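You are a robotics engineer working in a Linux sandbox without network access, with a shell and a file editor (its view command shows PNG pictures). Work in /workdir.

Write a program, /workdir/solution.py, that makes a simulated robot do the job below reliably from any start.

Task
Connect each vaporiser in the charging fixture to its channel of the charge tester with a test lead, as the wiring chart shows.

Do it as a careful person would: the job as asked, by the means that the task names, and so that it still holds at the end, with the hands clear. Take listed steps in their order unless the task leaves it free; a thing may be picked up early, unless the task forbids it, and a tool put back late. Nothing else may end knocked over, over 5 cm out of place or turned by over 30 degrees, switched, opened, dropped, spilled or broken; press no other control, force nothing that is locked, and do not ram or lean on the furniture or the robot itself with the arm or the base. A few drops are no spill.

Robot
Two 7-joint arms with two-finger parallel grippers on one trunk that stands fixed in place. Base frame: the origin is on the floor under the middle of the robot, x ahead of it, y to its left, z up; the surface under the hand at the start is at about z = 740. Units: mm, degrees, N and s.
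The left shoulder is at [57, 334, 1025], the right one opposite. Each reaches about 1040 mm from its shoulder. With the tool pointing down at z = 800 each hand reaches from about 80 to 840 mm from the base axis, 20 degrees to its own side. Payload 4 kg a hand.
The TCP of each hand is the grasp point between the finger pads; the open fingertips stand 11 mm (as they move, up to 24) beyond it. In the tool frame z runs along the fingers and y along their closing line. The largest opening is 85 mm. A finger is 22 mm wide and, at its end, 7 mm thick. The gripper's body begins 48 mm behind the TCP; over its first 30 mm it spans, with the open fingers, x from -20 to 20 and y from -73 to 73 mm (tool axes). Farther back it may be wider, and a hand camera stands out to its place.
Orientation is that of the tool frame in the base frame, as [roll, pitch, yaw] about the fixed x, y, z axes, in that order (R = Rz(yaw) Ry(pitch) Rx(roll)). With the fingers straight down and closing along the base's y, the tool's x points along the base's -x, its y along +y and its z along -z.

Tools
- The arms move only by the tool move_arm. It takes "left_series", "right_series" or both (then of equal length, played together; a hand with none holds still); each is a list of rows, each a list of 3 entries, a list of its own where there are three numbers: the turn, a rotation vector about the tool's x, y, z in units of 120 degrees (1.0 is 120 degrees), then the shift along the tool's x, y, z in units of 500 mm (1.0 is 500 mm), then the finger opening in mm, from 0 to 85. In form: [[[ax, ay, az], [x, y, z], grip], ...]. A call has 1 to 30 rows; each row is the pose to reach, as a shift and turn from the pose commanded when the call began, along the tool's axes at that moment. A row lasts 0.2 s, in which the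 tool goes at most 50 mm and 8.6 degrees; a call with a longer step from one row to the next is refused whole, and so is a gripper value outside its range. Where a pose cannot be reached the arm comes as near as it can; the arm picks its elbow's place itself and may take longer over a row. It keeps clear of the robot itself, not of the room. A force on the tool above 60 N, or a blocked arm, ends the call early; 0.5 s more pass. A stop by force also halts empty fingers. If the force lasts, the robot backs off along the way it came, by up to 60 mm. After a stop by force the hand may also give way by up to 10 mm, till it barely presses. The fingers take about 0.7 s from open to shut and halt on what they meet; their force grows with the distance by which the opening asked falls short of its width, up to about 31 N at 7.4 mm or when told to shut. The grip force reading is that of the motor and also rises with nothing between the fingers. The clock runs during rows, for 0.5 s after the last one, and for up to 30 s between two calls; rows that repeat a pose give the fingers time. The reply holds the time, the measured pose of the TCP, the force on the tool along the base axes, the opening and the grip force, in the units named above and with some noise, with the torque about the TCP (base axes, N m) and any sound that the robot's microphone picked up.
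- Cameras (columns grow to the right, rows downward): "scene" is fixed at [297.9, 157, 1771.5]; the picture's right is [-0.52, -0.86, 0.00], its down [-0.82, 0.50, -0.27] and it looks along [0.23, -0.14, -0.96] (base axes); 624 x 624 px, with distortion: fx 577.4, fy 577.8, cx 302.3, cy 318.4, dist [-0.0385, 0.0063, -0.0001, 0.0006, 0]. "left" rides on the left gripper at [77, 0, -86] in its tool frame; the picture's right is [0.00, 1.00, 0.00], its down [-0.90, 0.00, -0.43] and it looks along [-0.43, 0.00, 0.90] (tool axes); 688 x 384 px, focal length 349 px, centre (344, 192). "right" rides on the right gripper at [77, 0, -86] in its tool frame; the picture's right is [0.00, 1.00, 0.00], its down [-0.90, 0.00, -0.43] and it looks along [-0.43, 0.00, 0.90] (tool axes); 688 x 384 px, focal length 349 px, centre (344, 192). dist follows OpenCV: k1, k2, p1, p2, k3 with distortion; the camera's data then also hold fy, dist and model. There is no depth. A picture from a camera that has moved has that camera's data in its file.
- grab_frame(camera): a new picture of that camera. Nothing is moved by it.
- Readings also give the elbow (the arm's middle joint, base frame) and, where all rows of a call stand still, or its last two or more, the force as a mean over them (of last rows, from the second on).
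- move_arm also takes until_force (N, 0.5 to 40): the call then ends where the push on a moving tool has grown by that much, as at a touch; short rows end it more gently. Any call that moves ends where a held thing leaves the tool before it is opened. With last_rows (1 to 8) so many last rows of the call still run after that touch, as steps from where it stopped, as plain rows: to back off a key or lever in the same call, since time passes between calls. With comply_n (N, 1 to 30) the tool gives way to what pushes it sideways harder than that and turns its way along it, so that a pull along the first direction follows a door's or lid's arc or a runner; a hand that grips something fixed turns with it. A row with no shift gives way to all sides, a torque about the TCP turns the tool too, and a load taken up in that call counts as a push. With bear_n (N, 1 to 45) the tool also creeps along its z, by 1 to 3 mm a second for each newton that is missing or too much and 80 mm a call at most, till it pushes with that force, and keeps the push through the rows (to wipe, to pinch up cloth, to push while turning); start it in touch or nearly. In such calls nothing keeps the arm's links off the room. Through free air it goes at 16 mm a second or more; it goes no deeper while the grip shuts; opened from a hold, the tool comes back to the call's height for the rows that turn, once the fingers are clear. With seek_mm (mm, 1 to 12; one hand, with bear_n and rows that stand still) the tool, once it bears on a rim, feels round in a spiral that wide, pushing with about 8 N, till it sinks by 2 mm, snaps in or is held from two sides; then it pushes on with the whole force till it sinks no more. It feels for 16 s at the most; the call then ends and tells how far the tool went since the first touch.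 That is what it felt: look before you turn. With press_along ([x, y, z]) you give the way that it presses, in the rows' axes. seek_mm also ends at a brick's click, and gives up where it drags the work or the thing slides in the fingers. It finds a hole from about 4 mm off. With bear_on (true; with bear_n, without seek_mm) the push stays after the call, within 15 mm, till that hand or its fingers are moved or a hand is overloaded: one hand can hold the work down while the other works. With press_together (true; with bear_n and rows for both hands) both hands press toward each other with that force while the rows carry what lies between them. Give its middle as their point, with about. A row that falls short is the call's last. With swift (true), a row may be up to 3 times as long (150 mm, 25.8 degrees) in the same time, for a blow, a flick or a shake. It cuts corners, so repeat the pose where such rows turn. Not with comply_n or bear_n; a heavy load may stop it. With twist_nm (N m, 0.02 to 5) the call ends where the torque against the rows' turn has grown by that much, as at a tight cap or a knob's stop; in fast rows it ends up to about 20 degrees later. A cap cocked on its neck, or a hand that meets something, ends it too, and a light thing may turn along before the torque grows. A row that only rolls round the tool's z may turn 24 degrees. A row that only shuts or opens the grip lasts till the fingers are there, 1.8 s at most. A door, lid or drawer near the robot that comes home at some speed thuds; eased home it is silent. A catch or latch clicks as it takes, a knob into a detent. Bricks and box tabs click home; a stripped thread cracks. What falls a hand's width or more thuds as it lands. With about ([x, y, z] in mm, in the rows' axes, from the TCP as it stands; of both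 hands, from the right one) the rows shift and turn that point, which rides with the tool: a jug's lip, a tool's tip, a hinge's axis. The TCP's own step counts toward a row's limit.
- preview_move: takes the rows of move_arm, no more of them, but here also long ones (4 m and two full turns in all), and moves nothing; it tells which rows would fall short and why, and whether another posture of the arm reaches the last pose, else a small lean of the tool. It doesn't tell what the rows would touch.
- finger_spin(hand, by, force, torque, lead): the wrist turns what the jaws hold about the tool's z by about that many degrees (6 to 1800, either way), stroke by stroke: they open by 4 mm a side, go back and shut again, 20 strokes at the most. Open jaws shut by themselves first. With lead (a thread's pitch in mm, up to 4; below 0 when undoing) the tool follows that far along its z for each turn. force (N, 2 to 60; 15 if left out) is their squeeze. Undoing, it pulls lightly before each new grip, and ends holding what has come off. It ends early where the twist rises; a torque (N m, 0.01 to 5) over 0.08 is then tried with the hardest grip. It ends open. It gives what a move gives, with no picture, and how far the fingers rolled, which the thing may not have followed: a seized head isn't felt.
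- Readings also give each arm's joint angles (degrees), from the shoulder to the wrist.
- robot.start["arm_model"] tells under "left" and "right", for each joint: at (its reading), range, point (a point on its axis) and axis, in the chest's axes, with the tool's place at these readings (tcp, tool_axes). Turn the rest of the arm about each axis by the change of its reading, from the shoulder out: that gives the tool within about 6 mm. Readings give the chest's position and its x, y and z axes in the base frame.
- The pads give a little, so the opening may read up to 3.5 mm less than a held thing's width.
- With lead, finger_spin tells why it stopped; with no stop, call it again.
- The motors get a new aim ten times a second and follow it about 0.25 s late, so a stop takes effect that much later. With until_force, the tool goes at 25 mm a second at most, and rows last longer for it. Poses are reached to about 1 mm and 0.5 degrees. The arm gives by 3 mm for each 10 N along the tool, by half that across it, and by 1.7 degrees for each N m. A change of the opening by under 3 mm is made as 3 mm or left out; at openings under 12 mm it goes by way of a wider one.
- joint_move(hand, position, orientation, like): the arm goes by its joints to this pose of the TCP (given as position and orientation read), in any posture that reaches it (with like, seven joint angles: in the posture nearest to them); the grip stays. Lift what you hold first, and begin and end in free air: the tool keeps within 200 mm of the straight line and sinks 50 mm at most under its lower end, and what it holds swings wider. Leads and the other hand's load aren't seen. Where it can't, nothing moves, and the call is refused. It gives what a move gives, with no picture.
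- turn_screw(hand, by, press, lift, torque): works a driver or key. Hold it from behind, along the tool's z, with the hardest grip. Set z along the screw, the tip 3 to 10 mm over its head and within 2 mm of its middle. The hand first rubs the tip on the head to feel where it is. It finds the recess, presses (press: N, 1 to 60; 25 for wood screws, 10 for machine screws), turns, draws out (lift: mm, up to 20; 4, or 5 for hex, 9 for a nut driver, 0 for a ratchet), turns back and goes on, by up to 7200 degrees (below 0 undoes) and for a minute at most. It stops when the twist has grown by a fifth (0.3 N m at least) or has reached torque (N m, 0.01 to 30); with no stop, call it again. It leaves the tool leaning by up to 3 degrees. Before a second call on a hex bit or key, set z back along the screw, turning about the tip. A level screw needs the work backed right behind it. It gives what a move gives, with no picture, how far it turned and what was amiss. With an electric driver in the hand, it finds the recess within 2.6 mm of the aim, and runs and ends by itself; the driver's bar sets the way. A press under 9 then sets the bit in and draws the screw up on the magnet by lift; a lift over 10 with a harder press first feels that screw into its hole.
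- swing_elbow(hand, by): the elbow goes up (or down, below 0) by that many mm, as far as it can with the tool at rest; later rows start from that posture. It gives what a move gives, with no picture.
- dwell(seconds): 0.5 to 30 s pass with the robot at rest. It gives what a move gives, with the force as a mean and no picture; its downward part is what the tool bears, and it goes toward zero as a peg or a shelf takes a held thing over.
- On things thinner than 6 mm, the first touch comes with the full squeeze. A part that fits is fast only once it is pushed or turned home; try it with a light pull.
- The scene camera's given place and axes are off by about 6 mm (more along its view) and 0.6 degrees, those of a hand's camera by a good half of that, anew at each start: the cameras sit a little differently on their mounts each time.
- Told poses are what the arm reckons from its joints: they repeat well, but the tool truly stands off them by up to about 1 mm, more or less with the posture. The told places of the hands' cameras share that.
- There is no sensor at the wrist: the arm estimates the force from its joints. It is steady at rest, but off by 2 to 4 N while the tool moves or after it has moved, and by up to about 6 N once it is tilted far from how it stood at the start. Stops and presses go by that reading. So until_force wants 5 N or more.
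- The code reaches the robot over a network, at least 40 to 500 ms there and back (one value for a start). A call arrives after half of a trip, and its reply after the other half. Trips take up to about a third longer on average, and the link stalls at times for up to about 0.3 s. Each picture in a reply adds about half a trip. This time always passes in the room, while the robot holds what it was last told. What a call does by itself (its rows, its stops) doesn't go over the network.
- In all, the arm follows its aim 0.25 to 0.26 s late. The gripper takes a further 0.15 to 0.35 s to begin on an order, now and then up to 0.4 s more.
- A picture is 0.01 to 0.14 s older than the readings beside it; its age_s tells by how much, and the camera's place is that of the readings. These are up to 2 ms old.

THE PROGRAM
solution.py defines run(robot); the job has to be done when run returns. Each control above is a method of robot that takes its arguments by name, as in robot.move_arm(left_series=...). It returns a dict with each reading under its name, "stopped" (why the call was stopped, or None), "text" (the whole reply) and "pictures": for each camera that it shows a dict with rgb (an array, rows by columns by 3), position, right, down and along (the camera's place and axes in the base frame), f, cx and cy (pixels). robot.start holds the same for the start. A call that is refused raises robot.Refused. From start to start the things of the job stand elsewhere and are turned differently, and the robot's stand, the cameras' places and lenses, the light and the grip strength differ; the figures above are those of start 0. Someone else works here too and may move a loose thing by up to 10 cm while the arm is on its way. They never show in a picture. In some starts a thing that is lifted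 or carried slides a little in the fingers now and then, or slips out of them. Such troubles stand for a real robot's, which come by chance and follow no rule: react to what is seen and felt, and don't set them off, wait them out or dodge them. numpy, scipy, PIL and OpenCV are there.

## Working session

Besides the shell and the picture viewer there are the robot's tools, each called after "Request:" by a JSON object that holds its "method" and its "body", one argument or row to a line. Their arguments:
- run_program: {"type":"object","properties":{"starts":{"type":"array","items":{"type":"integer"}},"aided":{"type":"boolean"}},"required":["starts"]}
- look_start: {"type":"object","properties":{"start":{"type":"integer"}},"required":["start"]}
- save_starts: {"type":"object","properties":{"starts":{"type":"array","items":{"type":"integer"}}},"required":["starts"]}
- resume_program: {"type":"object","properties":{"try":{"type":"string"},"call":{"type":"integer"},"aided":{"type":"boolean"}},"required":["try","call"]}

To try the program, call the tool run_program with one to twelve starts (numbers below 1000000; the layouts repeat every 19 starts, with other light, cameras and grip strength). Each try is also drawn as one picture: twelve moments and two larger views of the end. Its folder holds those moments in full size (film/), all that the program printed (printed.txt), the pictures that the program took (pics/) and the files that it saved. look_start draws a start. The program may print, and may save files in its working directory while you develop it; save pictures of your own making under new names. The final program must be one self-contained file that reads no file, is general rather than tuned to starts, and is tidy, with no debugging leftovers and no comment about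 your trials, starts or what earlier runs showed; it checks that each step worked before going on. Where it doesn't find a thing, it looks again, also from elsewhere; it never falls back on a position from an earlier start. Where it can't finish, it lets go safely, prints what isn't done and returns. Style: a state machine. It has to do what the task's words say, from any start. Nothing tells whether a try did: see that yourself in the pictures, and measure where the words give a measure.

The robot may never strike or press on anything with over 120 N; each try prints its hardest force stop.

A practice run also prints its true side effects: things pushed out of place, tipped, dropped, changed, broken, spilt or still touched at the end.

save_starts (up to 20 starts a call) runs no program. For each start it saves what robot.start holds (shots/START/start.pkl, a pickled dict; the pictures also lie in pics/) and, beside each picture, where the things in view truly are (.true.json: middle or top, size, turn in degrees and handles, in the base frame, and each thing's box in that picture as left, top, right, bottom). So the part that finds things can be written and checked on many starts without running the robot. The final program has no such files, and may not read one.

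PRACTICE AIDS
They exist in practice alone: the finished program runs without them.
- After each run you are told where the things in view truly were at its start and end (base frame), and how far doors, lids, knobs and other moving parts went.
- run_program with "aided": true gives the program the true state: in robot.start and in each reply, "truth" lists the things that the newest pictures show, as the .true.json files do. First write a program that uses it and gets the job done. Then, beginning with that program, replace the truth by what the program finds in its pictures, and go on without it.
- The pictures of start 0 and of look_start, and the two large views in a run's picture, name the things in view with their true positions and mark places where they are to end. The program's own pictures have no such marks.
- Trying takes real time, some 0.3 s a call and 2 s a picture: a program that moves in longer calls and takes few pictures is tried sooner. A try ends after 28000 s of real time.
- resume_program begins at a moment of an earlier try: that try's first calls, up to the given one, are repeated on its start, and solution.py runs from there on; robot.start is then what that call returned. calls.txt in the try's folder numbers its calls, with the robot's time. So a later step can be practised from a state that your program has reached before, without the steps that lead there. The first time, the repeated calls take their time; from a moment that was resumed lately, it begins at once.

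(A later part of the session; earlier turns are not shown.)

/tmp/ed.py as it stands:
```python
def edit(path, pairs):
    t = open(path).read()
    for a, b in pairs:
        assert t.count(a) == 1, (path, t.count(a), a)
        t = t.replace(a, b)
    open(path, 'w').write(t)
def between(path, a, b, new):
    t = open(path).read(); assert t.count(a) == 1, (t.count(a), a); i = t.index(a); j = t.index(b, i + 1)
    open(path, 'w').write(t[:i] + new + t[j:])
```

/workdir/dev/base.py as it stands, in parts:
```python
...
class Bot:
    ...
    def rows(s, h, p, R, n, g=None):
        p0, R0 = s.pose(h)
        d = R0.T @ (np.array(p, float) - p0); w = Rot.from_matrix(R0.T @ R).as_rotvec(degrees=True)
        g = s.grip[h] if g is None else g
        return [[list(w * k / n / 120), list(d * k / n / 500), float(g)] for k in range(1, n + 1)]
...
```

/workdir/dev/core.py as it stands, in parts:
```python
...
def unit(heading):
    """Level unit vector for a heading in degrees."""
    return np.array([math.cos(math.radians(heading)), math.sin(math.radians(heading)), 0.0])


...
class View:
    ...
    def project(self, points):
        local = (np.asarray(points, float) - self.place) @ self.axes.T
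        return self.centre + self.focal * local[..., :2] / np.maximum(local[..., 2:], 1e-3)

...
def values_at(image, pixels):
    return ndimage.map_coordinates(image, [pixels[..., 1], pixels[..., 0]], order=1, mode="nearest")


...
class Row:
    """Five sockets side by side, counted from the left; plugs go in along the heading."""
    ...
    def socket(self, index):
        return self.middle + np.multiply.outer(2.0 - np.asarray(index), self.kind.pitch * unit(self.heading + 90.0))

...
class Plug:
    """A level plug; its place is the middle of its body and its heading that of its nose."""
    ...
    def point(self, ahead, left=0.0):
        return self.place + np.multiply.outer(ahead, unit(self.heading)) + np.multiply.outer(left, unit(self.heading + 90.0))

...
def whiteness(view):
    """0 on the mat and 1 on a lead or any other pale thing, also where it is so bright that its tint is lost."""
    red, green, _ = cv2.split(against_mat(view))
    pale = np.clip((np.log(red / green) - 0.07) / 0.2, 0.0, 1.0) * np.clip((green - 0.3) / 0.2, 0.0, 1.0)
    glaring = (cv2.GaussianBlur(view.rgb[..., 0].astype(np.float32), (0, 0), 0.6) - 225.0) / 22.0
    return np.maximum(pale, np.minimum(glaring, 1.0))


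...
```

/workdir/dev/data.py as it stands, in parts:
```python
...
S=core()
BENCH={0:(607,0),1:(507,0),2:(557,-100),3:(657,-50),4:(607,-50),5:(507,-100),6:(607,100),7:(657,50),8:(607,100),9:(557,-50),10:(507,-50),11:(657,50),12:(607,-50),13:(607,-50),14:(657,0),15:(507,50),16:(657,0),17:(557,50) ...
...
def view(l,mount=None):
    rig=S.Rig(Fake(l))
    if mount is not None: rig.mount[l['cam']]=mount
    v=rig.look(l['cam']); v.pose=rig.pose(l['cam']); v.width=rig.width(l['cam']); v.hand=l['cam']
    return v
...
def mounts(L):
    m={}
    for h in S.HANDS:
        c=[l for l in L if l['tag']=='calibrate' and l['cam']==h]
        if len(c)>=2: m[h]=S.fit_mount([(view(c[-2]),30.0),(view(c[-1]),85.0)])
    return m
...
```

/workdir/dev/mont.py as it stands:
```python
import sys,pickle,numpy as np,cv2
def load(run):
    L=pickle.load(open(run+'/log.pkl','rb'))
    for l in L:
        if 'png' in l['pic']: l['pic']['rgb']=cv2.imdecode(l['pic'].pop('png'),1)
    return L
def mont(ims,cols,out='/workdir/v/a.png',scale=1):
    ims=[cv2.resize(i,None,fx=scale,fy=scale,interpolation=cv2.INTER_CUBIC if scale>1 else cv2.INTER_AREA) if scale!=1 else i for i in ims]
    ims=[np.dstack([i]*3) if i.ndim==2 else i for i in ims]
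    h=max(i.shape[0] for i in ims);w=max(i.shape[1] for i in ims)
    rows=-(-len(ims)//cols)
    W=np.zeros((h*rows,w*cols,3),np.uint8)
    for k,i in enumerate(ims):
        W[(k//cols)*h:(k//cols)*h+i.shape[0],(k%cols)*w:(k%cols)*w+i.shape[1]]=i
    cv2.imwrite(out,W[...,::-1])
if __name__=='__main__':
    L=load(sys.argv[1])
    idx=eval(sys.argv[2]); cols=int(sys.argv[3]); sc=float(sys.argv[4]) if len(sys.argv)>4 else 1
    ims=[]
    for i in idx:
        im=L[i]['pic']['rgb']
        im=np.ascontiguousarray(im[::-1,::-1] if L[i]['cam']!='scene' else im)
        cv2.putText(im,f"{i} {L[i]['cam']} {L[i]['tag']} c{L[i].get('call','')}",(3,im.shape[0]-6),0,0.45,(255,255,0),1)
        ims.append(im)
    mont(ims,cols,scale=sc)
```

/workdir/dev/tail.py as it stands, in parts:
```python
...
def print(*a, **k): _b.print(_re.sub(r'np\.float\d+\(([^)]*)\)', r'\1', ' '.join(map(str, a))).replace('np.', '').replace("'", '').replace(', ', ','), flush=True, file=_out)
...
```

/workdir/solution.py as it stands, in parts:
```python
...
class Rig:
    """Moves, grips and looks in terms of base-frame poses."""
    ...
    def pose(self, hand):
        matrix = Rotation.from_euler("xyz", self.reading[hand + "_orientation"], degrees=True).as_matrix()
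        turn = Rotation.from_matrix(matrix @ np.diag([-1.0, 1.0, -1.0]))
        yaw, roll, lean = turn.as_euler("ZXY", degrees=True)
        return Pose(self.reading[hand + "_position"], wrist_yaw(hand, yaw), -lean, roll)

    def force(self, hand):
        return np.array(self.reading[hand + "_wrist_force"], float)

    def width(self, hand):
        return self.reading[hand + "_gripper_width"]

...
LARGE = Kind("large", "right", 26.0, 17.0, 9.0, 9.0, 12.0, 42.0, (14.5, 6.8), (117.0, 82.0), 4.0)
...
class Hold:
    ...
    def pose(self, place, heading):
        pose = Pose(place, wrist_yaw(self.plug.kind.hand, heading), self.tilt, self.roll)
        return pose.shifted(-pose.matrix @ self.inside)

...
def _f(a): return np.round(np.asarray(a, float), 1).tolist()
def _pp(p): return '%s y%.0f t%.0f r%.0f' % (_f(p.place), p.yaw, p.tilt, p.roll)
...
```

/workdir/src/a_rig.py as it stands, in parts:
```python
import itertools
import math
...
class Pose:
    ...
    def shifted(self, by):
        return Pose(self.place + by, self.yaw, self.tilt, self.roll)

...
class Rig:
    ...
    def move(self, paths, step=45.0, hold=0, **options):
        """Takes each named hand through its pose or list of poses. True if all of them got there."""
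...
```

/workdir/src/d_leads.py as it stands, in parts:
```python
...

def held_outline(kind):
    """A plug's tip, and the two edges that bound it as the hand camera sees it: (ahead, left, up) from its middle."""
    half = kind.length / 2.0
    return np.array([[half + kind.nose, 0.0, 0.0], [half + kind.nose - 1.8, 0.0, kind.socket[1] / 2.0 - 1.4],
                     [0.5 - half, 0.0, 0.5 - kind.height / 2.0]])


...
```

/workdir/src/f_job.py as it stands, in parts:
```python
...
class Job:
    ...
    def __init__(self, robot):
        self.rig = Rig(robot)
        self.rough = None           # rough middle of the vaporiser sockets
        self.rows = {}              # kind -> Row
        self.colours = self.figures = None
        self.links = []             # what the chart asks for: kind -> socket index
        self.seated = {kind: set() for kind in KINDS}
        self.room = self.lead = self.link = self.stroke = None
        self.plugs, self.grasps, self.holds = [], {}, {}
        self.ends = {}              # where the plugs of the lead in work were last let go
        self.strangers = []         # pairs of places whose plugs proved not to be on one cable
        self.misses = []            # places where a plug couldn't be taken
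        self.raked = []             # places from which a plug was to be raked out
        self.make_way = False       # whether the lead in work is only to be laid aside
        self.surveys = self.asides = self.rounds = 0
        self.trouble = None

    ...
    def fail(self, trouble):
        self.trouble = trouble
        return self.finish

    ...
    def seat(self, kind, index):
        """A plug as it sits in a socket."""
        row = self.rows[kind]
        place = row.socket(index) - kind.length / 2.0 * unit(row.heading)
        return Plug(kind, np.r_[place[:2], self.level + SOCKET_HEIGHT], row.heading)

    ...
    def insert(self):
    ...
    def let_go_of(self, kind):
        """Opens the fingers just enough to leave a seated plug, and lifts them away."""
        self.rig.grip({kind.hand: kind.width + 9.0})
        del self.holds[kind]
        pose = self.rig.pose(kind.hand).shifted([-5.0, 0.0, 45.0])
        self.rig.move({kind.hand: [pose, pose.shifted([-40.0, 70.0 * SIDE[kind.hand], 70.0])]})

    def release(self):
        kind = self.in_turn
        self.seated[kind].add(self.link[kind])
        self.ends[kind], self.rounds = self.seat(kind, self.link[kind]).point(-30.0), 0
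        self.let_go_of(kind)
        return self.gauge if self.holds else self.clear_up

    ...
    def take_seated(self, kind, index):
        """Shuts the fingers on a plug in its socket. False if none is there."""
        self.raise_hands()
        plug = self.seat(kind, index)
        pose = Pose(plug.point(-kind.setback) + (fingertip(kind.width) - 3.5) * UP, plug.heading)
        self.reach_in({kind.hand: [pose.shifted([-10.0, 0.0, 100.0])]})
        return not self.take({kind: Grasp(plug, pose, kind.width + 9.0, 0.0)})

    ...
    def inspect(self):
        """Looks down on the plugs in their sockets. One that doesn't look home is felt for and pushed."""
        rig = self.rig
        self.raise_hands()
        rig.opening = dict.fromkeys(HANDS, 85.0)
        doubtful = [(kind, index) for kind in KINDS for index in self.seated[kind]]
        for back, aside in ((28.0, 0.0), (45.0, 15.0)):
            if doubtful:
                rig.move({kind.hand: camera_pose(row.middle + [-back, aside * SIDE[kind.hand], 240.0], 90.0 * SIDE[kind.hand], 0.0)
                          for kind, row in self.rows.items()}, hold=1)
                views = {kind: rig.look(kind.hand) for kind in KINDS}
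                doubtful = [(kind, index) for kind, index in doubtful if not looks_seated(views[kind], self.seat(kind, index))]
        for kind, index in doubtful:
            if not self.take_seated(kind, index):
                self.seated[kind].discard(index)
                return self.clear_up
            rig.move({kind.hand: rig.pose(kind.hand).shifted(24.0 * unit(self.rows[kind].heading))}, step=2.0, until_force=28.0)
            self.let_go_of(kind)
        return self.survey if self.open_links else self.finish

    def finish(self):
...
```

View /workdir/v/a.png

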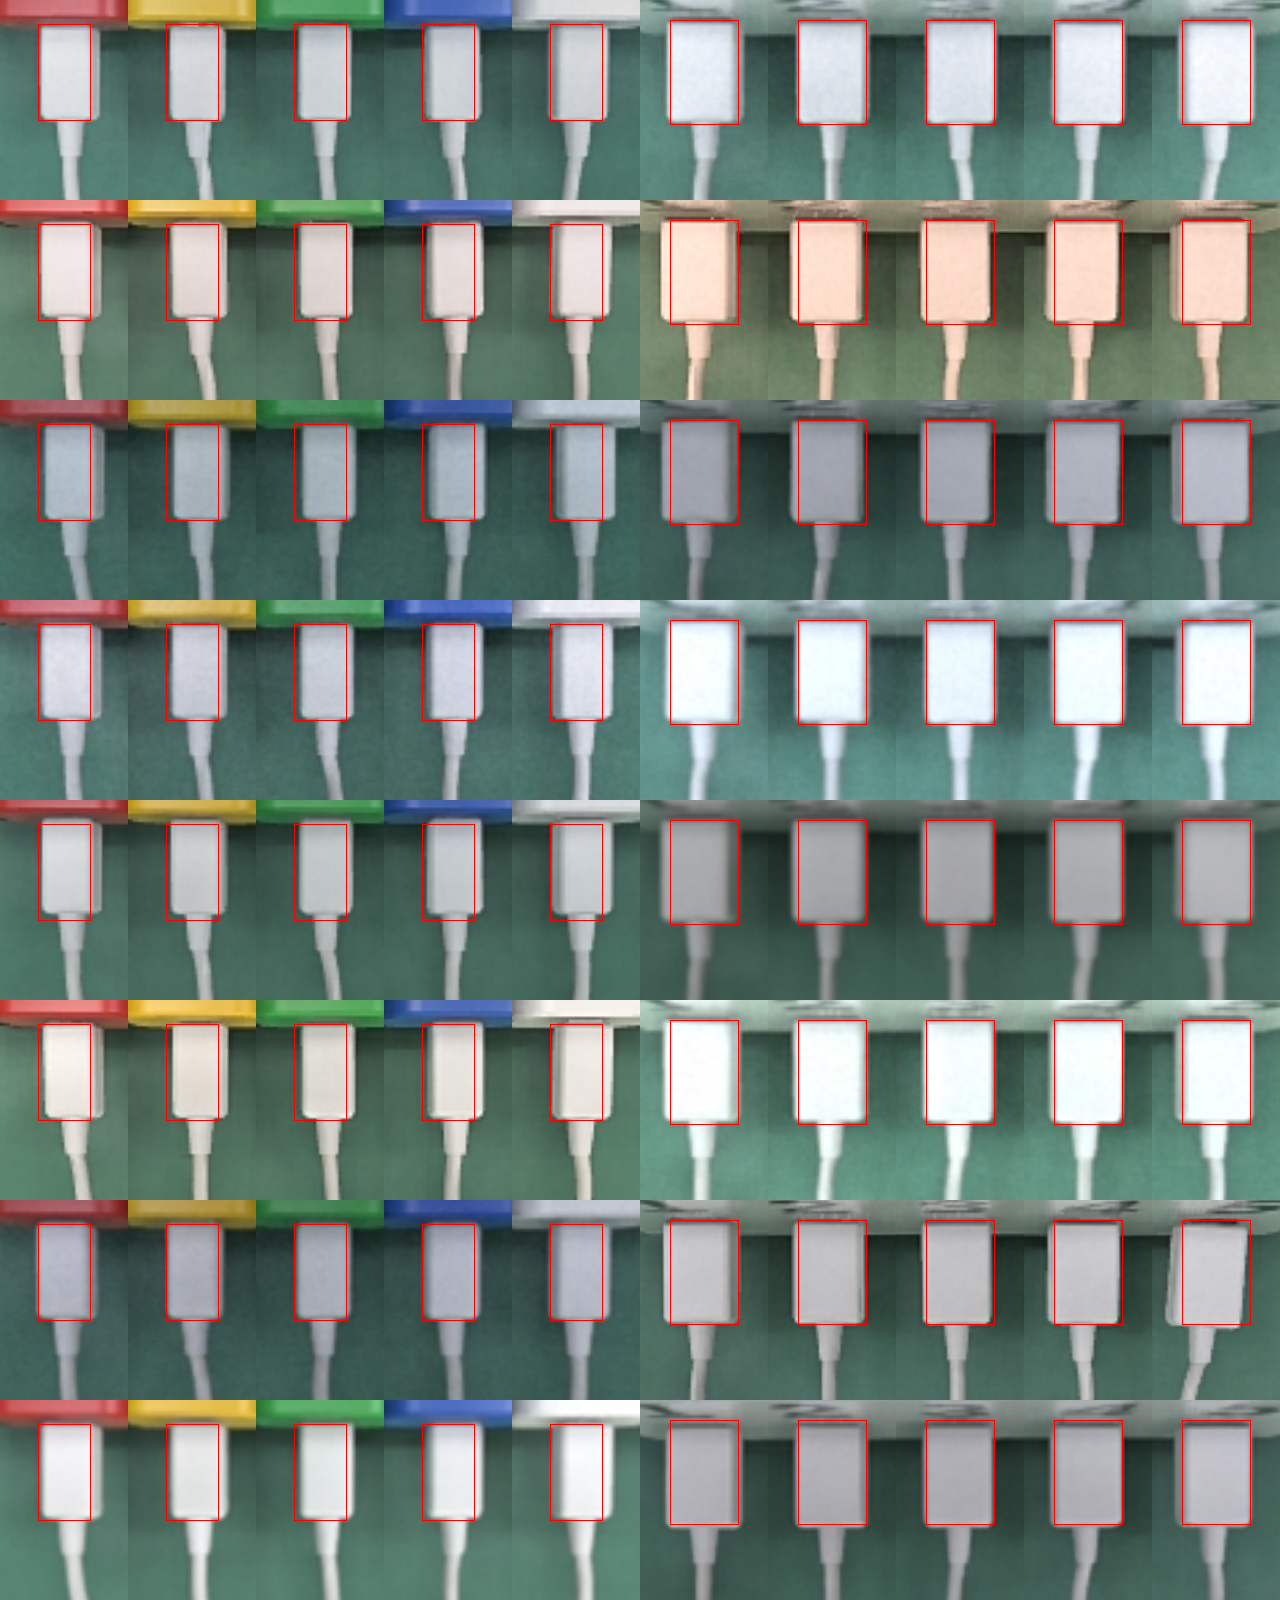

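```bash
cd /workdir && cat > /tmp/ins2.py <<'EOF'
from data import *
import sys,re
def skew(view, plug):
    white, kind = S.whiteness(view), plug.kind
    lefts = np.arange(-kind.width/2-5, kind.width/2+5.01, 0.25)
    aheads = np.arange(3.0, 17.1, 1.0) - kind.length/2
    prof = np.array([S.values_at(white, view.project(plug.point(a, lefts))) for a in aheads])
    mids = prof @ lefts / np.maximum(prof.sum(1),1e-6)
    return np.degrees(np.polyfit(aheads, mids, 1)[0])
for d in sorted(glob.glob('/workdir/runs/030_*')+glob.glob('/workdir/runs/021_*')):
    st=int(d.split('start')[1]); L=load(d); m=mounts(L)
    F,y0=BENCH[st%19]
    ins=[l for l in L if l['tag']=='inspect'][-2:]
    txt=open(d+'/log.txt').read()
    nums=re.findall(r'find_sockets -> read_wiring (.*)',txt)[0]
    rws=eval(nums); o=[]
    for l in ins:
        v=view(l,m[l['cam']]); kind=S.SMALL if l['cam']=='left' else S.LARGE
        r=[r for r in rws if (r[0][1]>y0+50)==(kind is S.SMALL)][0]
        row=S.Row(kind,np.array(r[0]),r[1]); lvl=np.mean([q[0][2] for q in rws])+1.3-40
        for i in range(5):
            p=row.socket(i)-kind.length/2*S.unit(row.heading); p[2]=lvl+40
            o.append(skew(v,S.Plug(kind,p,row.heading)))
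    print(d[-12:],np.round(o,1))
EOF
./py /tmp/ins2.py; tail -5 runs/030_start56/log.txt; ./py -c "
import pickle
s,r=pickle.load(open('runs/030_start56/snaps.pkl','rb'))
print([(a,b) for a,b,c in s if b=='inspect'])"
```

```text
/021_start39 [ 1.5  0.2 -0.5  1.1  2.7 -0.5 -0.5 -0.   1.2 -0.3]
/021_start40 [ 0.8  0.9  0.3  0.5  1.1  0.4 -0.1 -0.5 -0.1 -0.7]
/021_start42 [ 1.7  2.5  0.2  0.1  2.3  0.1 -0.3 -0.2 -0.4  0. ]
/021_start44 [ 1.1  0.7  0.   0.5  0.8  0.5 -0.1 -0.1  0.4 -0.4]
/021_start45 [ 0.4  0.9  0.9  0.2 -0.1  0.1 -0.5  1.3 -0.1  0.2]
/021_start46 [ 0.8  0.4 -0.2  0.   1.6 -0.2 -0.1 -0.2  0.1 -0.3]
/021_start50 [ 0.6  0.1  0.5  0.9  2.8 -0.2  0.   0.1 -0.   0.1]
/021_start52 [ 7.5 13.1 -0.6  0.2  0.4  0.   0.  -0.1 -0.5  0.1]
/021_start55 [ 1.2  0.6  0.4  0.3  0.2 -0.1 -0.1  0.6  0.1  0.2]
/021_start56 []
/030_start12 [ 1.4  1.  -0.3  0.9  1.1 -0.7 -0.7 -1.  -0.2  0.1]
/030_start18 [ 2.1  2.2  0.4  0.8  0.5 -0.6 -0.  -0.3 -1.   0. ]
/030_start29 [ 1.6  0.1 -0.3  0.4  1.  -0.3 -1.1 -0.5 -1.1  0.1]
/030_start35 [ 1.2  1.1  0.8  0.6  0.  -1.5 -0.4 -0.2  0.4 -0.4]
s/030_start4 [ 0.7  0.9 -0.1  0.3  1.4 -0.7 -0.3 -0.4 -0.  -0.3]
/030_start52 [ 2.5  1.4  0.1 -0.2 -0.5  0.5 -0.2 -0.3 -0.3 -0. ]
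/030_start56 [ 1.7  1.1  0.2 -0.3  1.4 -0.3  0.1  0.4 -1.1 -4.5]
s/030_start7 [ 0.6  0.9 -0.1 -0.1  0.3 -0.5  0.2  0.2  0.2 -0.2]
    G l t0 r0 [None,0.8]  
    G l t0 r0 [None,0.8]  
[466] 599s inspect -> finish 
[467] 603s finish -> None 
real 1080
[(34, 'inspect'), (51, 'inspect'), (80, 'inspect'), (96, 'inspect'), (139, 'inspect'), (172, 'inspect'), (221, 'inspect'), (254, 'inspect'), (287, 'inspect'), (320, 'inspect'), (372, 'inspect'), (416, 'inspect'), (463, 'inspect')]
```

```bash
cd /workdir && ./build 1 9 16 && cat >> solution.py <<'EOF'
_RESUME = ('030_start56', 463, 'inspect')
_ls0 = looks_seated
def looks_seated(view, plug):
    return not (plug.kind is LARGE and plug.place[1] < -200)
_m0 = Rig.move
def _m1(s, paths, *a, **k):
    ok = _m0(s, paths, *a, **k)
    if k.get('until_force'): print('   move', k, ok, s.reading.get('heard'), s.reading['stopped'], _pp(s.pose('right')), _f(s.force('right')), s.width('right'))
    return ok
Rig.move = _m1
EOF
```

```text
(no output)
```

Request:
{"method": "resume_program", "body": {
  "try": "030_start56",
  "call": 463,
  "aided": true
}}

```text
start 56: the program ran to its end; ended at 619 s after 19 calls; force stops 0; side effects: none; picture: runs/035_start56/film.png
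truly, at the start (base frame, mm): test lead middle [420.0, 30.0, 742.0]; small plug middle [422.0, 259.0, 744.0], turned -1.0 degrees; large plug middle [417.0, -200.0, 744.0], turned 179.0 degrees; test lead middle [586.0, -124.0, 749.0]; small plug middle [667.0, 76.0, 794.0], turned -33.0 degrees; large plug middle [538.0, -348.0, 744.0], turned 173.0 degrees; test lead middle [466.0, -64.0, 742.0]; small plug middle [480.0, 164.0, 744.0], turned -3.0 degrees; large plug middle [454.0, -295.0, 744.0], turned 177.0 degrees; test lead middle [566.0, -68.0, 743.0]; small plug middle [551.0, 158.0, 744.0], turned 4.0 degrees; large plug middle [589.0, -294.0, 744.0], turned 179.0 degrees; test lead middle [617.0, 30.0, 742.0]; small plug middle [629.0, 259.0, 744.0], turned -2.0 degrees; large plug middle [606.0, -200.0, 744.0], turned 178.0 degrees; pink vaporiser middle [642.0, -415.0, 795.0], turned -96.0 degrees
truly, at the end (base frame, mm): test lead middle [420.0, 30.0, 742.0]; small plug middle [422.0, 259.0, 744.0], turned -1.0 degrees; large plug middle [417.0, -200.0, 744.0], turned 179.0 degrees; test lead middle [543.0, -194.0, 754.0]; small plug middle [573.0, -8.0, 747.0], turned 137.0 degrees; large plug middle [644.0, -229.0, 780.0], turned -90.0 degrees; test lead middle [466.0, -64.0, 742.0]; small plug middle [480.0, 164.0, 744.0], turned -3.0 degrees; large plug middle [454.0, -295.0, 744.0], turned 177.0 degrees; test lead middle [531.0, -45.0, 761.0]; small plug middle [644.0, 44.0, 780.0], turned -90.0 degrees; large plug middle [644.0, -145.0, 781.0], turned -90.0 degrees; test lead middle [555.0, 23.0, 743.0]; large plug middle [544.0, -203.0, 747.0], turned 173.0 degrees; pink vaporiser middle [642.0, -415.0, 795.0], turned -96.0 degrees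; orange vaporiser middle [642.0, -485.0, 795.0], turned -91.0 degrees
```

```bash
cd /workdir && cat runs/035_start56/log.txt; cat runs/035_start56/printed.txt | tail; tail -25 runs/035_start56/calls.txt | cut -c1-160; grep -n "0.5, 22.0" src/e_room.py; grep -n "tilt < -9" src/f_job.py
```

```text
   move {step: 5.0,until_force: 7.0} True None None [639.9,-229.4,803.2] y-0 t0 r0 [0.0,0.3,0.1] 26.3
   move {step: 2.0,until_force: 28.0} False None stopped in row 9 (right hand): the force on the tool changed by as much as was asked; the commanded pose now lies on the rows line,as far along as the tool got [641.1,-228.6,801.0] y0 t-2 r0 [0.8,1.7,-0.4] 16.9
[481] 616s inspect -> finish 
[482] 619s finish -> None 
real 23
458 580.7 s move_arm
459 581.6 s move_arm
460 582.4 s move_arm
461 586.2 s move_arm
462 587.4 s move_arm
463 589.8 s move_arm
464 594.1 s move_arm
465 594.3 s grab_frame
466 594.5 s grab_frame
467 595.7 s move_arm
468 595.9 s grab_frame
469 596.1 s grab_frame
470 600.6 s move_arm
471 602.5 s move_arm
472 603.5 s move_arm
473 604.4 s move_arm
474 605.2 s move_arm
475 607.7 s move_arm
476 608.6 s move_arm
477 609.5 s move_arm
478 610.8 s move_arm
479 613.2 s move_arm
480 614.5 s move_arm
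481 616.3 s move_arm
482 618.9 s move_arm
65:        tip, tilt = held_outline(self.plug.kind)[0], float(np.clip(self.tilt + 1.5, -0.5, 22.0))
441:        if any(shift > 5.5 or self.holds[kind].tilt < -9.0 for kind, (_, shift) in moves.items()):
```

View /workdir/runs/035_start56/film.png

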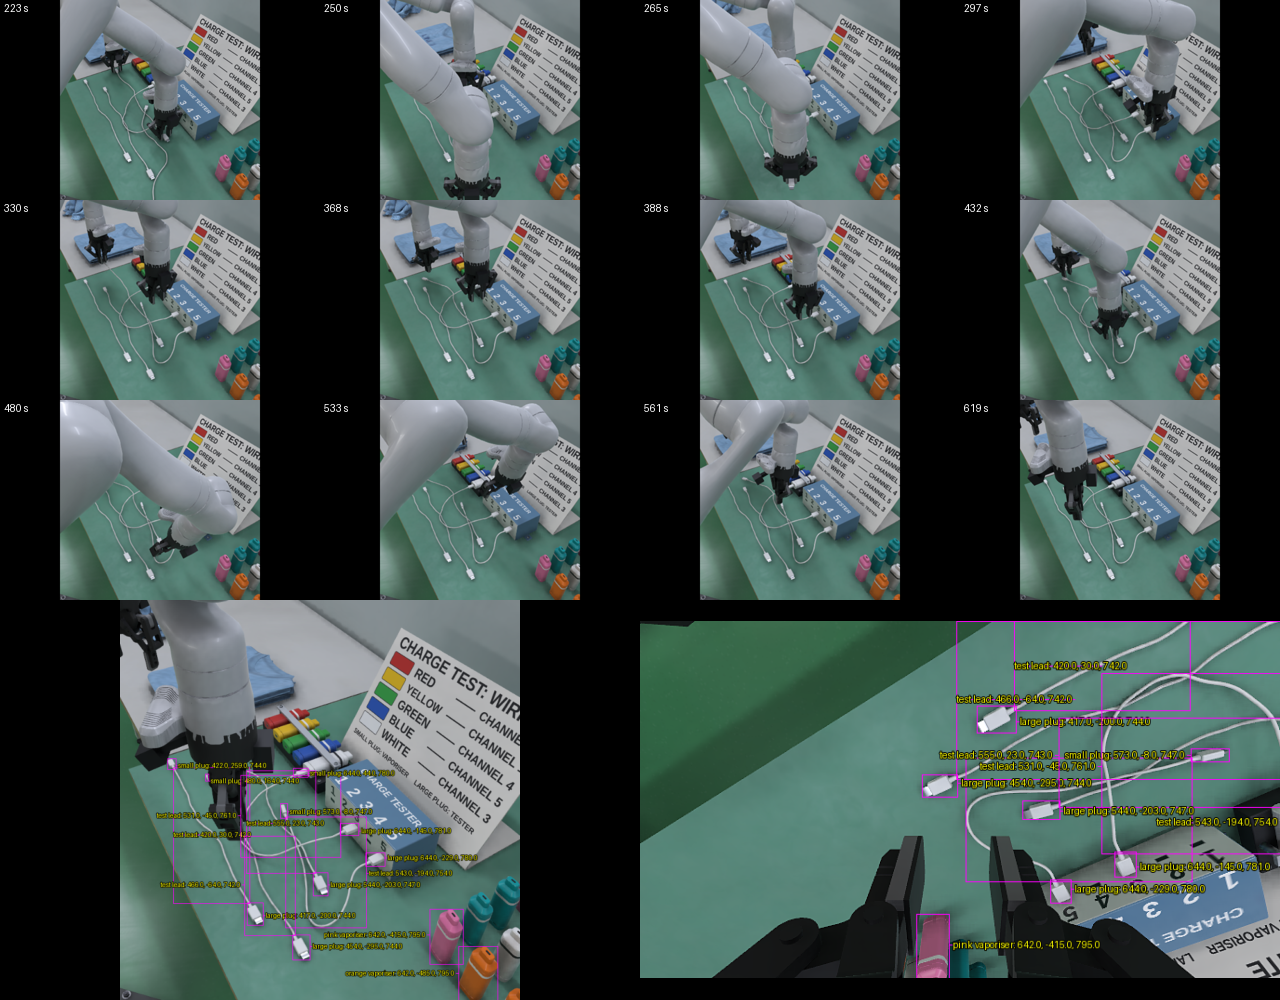

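```bash
cd /workdir && cat > /tmp/ins2.py <<'EOF'
from data import *
import sys,re
from dataclasses import replace
def skew(view, plug):
    grey, kind = view.rgb.mean(axis=2), plug.kind
    aheads, lefts = np.mgrid[2.0 - kind.length / 2.0:kind.length / 2.0 - 3.0:0.5, -kind.width / 2.0 - 4.0:kind.width / 2.0 + 4.0:0.25]
    def sharpness(turn):
        points = replace(plug, heading=plug.heading + turn).point(aheads, lefts)
        return np.square(np.diff(S.values_at(grey, view.project(points)).mean(axis=0))).sum()
    return max(np.arange(-10.0, 10.1, 0.5), key=sharpness)
for d in sorted(glob.glob('/workdir/runs/030_*')+glob.glob('/workdir/runs/021_*')+glob.glob('/workdir/runs/020_*')):
    st=int(d.split('start')[1]); L=load(d); m=mounts(L)
    F,y0=BENCH[st%19]
    ins=[l for l in L if l['tag']=='inspect'][-2:]
    txt=open(d+'/log.txt').read()
    nums=re.findall(r'find_sockets -> read_wiring (.*)',txt)
    if not nums: continue
    rws=eval(nums[0]); o=[]
    for l in ins:
        v=view(l,m[l['cam']]); kind=S.SMALL if l['cam']=='left' else S.LARGE
        r=[r for r in rws if (r[0][1]>y0+50)==(kind is S.SMALL)][0]
        row=S.Row(kind,np.array(r[0]),r[1]); lvl=np.mean([q[0][2] for q in rws])+1.3-40
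        for i in range(5):
            p=row.socket(i)-kind.length/2*S.unit(row.heading); p[2]=lvl+40
            pl=S.Plug(kind,p,row.heading)
            o.append(skew(v,pl) if S.looks_seated(v,pl) else np.nan)
    print(d[-12:],np.round(o,1))
EOF
./py /tmp/ins2.py
```

```text
/020_start12 []
/020_start14 []
s/020_start7 []
/021_start39 [0.5 0.  0.  0.5 0.  0.  0.  0.  0.5 0. ]
/021_start40 [0.5 0.5 0.5 0.5 0.  0.5 0.5 0.  0.  0. ]
/021_start42 [ 0.   0.   0.   0.   0.   0.   0.  -0.5 -0.5 -0.5]
/021_start44 [ 0.5  0.   0.   0.   0.  -0.5  0.   0.   0.  -0.5]
/021_start45 [ 0.   0.   0.5  0.  -0.5  0.   0.   1.   0.   0. ]
/021_start46 [0.  0.  0.  0.  0.  0.5 0.5 0.5 0.5 0.5]
/021_start50 [0.  0.  0.  0.5 0.  0.  0.  0.  0.  0. ]
/021_start52 [ nan  nan -0.5  0.   0.   nan  nan  0.  -0.5  0. ]
/021_start55 [0.  0.5 0.  0.5 0.  0.  0.  0.  0.  0. ]
/021_start56 []
/030_start12 [-0.5 -0.5 -0.5  0.5 -0.5  0.   0.  -0.5 -0.5  0. ]
/030_start18 [ 0.   0.   0.   0.  -2.   0.   0.   0.  -0.5 -0.5]
/030_start29 [ 0.   0.   0.   0.   0.   0.   0.   0.  -0.5  0.5]
/030_start35 [ 0.   0.   0.   0.   0.  -0.5 -0.5  0.  -0.5 -1. ]
s/030_start4 [0. 0. 0. 0. 0. 0. 0. 0. 0. 0.]
/030_start52 [ 0.5  0.   0.   0.  -0.5 -0.5  0.  -0.5 -0.5  0. ]
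/030_start56 [ 0.5  0.   0.   0.   0.   0.5  0.5  0.5  0.  -4.5]
s/030_start7 [ 0.   0.   0.  -0.5 -0.5  0.   0.   0.   0.   0. ]
```

```bash
cd /workdir && cp -r src src_bak6 && cat > /tmp/e2.py <<'EOF'
import sys; sys.path.insert(0,'/tmp')
from ed import *
between('src/d_leads.py', 'def looks_seated(view, plug):', 'def held_outline(kind):', '''def skew(view, plug):
    """By how many degrees the sides of a plug, seen from above, are turned from its heading."""
    grey, half_length, reach = view.rgb.mean(axis=2), plug.kind.length / 2.0, plug.kind.width / 2.0 + 4.0
    aheads, lefts = np.mgrid[2.0 - half_length:half_length - 3.0:0.5, -reach:reach:0.25]

    def sharpness(turn):
        points = replace(plug, heading=plug.heading + turn).point(aheads, lefts)
        return np.square(np.diff(values_at(grey, view.project(points)).mean(axis=0))).sum()

    return max(np.arange(-10.0, 10.1, 0.5), key=sharpness)


def looks_seated(view, plug):
    """Whether a view from above shows a plug's body standing straight and ending just where it does at this place."""
    white, kind = whiteness(view), plug.kind
    sides = np.array([-1.0, 1.0]) * (kind.width / 2.0 - 1.8)
    body, behind = (np.array([values_at(white, view.project(plug.point(ahead - kind.length / 2.0, sides))) for ahead in aheads])
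                    for aheads in ((3.0, 6.0, 9.0), (-2.5, -3.5)))
    return body.mean() > 0.75 and behind.mean(axis=0).min() < 0.5 and abs(skew(view, plug)) < 2.8


''')
edit('src/f_job.py', [
('''        """Looks down on the plugs in their sockets. One that doesn't look home is felt for and pushed."""''',
 '''        """Looks down on the plugs in their sockets, from a second place too if any doesn't look home."""'''),
('''        for kind, index in doubtful:
            if not self.take_seated(kind, index):
                self.seated[kind].discard(index)
                return self.clear_up
            rig.move({kind.hand: rig.pose(kind.hand).shifted(24.0 * unit(self.rows[kind].heading))}, step=2.0, until_force=28.0)
            self.let_go_of(kind)
        return self.survey if self.open_links else self.finish
''', '''        for socket in doubtful:
            if socket not in self.pressed:
                self.pressed.append(socket)
                return self.press_again
        if self.open_links:
            return self.survey
        return self.fail(f"{len(doubtful)} of the plugs may not be fully home") if doubtful else self.finish

    def press_again(self):
        """Feels for a plug that doesn't look home, and pushes it in if it is there."""
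        rig, (kind, index) = self.rig, self.pressed[-1]
        if not self.take_seated(kind, index):
            self.seated[kind].discard(index)
            return self.clear_up
        rig.move({kind.hand: rig.pose(kind.hand).shifted(24.0 * unit(self.rows[kind].heading))}, step=2.0, until_force=28.0)
        self.let_go_of(kind)
        return self.inspect
'''),
('''        self.make_way = False ''', '''        self.pressed = []           # (kind, socket index) of plugs pushed again since the last one went in
        self.make_way = False '''),
('''        self.ends[kind], self.rounds = self.seat(kind, self.link[kind]).point(-30.0), 0
''', '''        self.ends[kind] = self.seat(kind, self.link[kind]).point(-30.0)
        self.rounds, self.pressed = 0, []
'''),
])
t = open('src/a_rig.py').read()
doc = '''"""Connects each vaporiser to its channel of the charge tester with a test lead, as the wiring chart shows.

The left hand works the small plugs and the vaporisers, the right hand the large plugs and the tester.
Everything is found with the hand cameras. The states of `Job` run in this order:

    begin, find_bench, calibrate, find_sockets, read_wiring
    for each lead:
        survey, make_room (rake), choose, pick (tow), lift (tug, part)
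        for each of its plugs: gauge, insert, release
        clear_up (put_back, unplug), inspect (press_again)
    finish

States in brackets are entered only when needed. Lengths are in mm, angles in degrees and forces in N.
"""
'''
assert t.startswith('import itertools')
open('src/a_rig.py', 'w').write(doc + t)
EOF
python3 /tmp/e2.py && ./build final && cat > /tmp/unused.py <<'EOF'
import ast,re,collections
src=open('/workdir/solution.py').read(); tree=ast.parse(src)
loads=collections.Counter(); defs=[]
for n in ast.walk(tree):
    if isinstance(n,ast.Name) and isinstance(n.ctx,ast.Load): loads[n.id]+=1
    if isinstance(n,ast.Attribute) and isinstance(n.ctx,ast.Load): loads[n.attr]+=1
    if isinstance(n,(ast.FunctionDef,ast.ClassDef)): defs.append(n.name)
    if isinstance(n,ast.Name) and isinstance(n.ctx,ast.Store): defs.append(n.id)
    if isinstance(n,ast.Attribute) and isinstance(n.ctx,ast.Store): defs.append(n.attr)
    if isinstance(n,ast.alias): defs.append(n.asname or n.name)
print('never read:',sorted({d for d in defs if not loads[d]}))
for f in ast.walk(tree):
    if isinstance(f,ast.FunctionDef):
        l={n.id for n in ast.walk(f) if isinstance(n,ast.Name) and isinstance(n.ctx,ast.Load)}
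        s={n.id for n in ast.walk(f) if isinstance(n,ast.Name) and isinstance(n.ctx,ast.Store)}|{a.arg for a in f.args.args}
        u=s-l-{'_','self'}
        if u: print(f.name,u)
print('longest line',max(map(len,src.splitlines())),'lines',len(src.splitlines()))
print(re.findall(r'.*(?:open\(|print\(|truth|pickle).*',src))
EOF
python3 /tmp/unused.py
```

```text
never read: ['_', '__init__', '__post_init__', 'run']
longest line 137 lines 1623
['            print(f"Not done: {self.trouble}. Vaporisers not connected: {\', \'.join(names) or \'none\'}.")']
```

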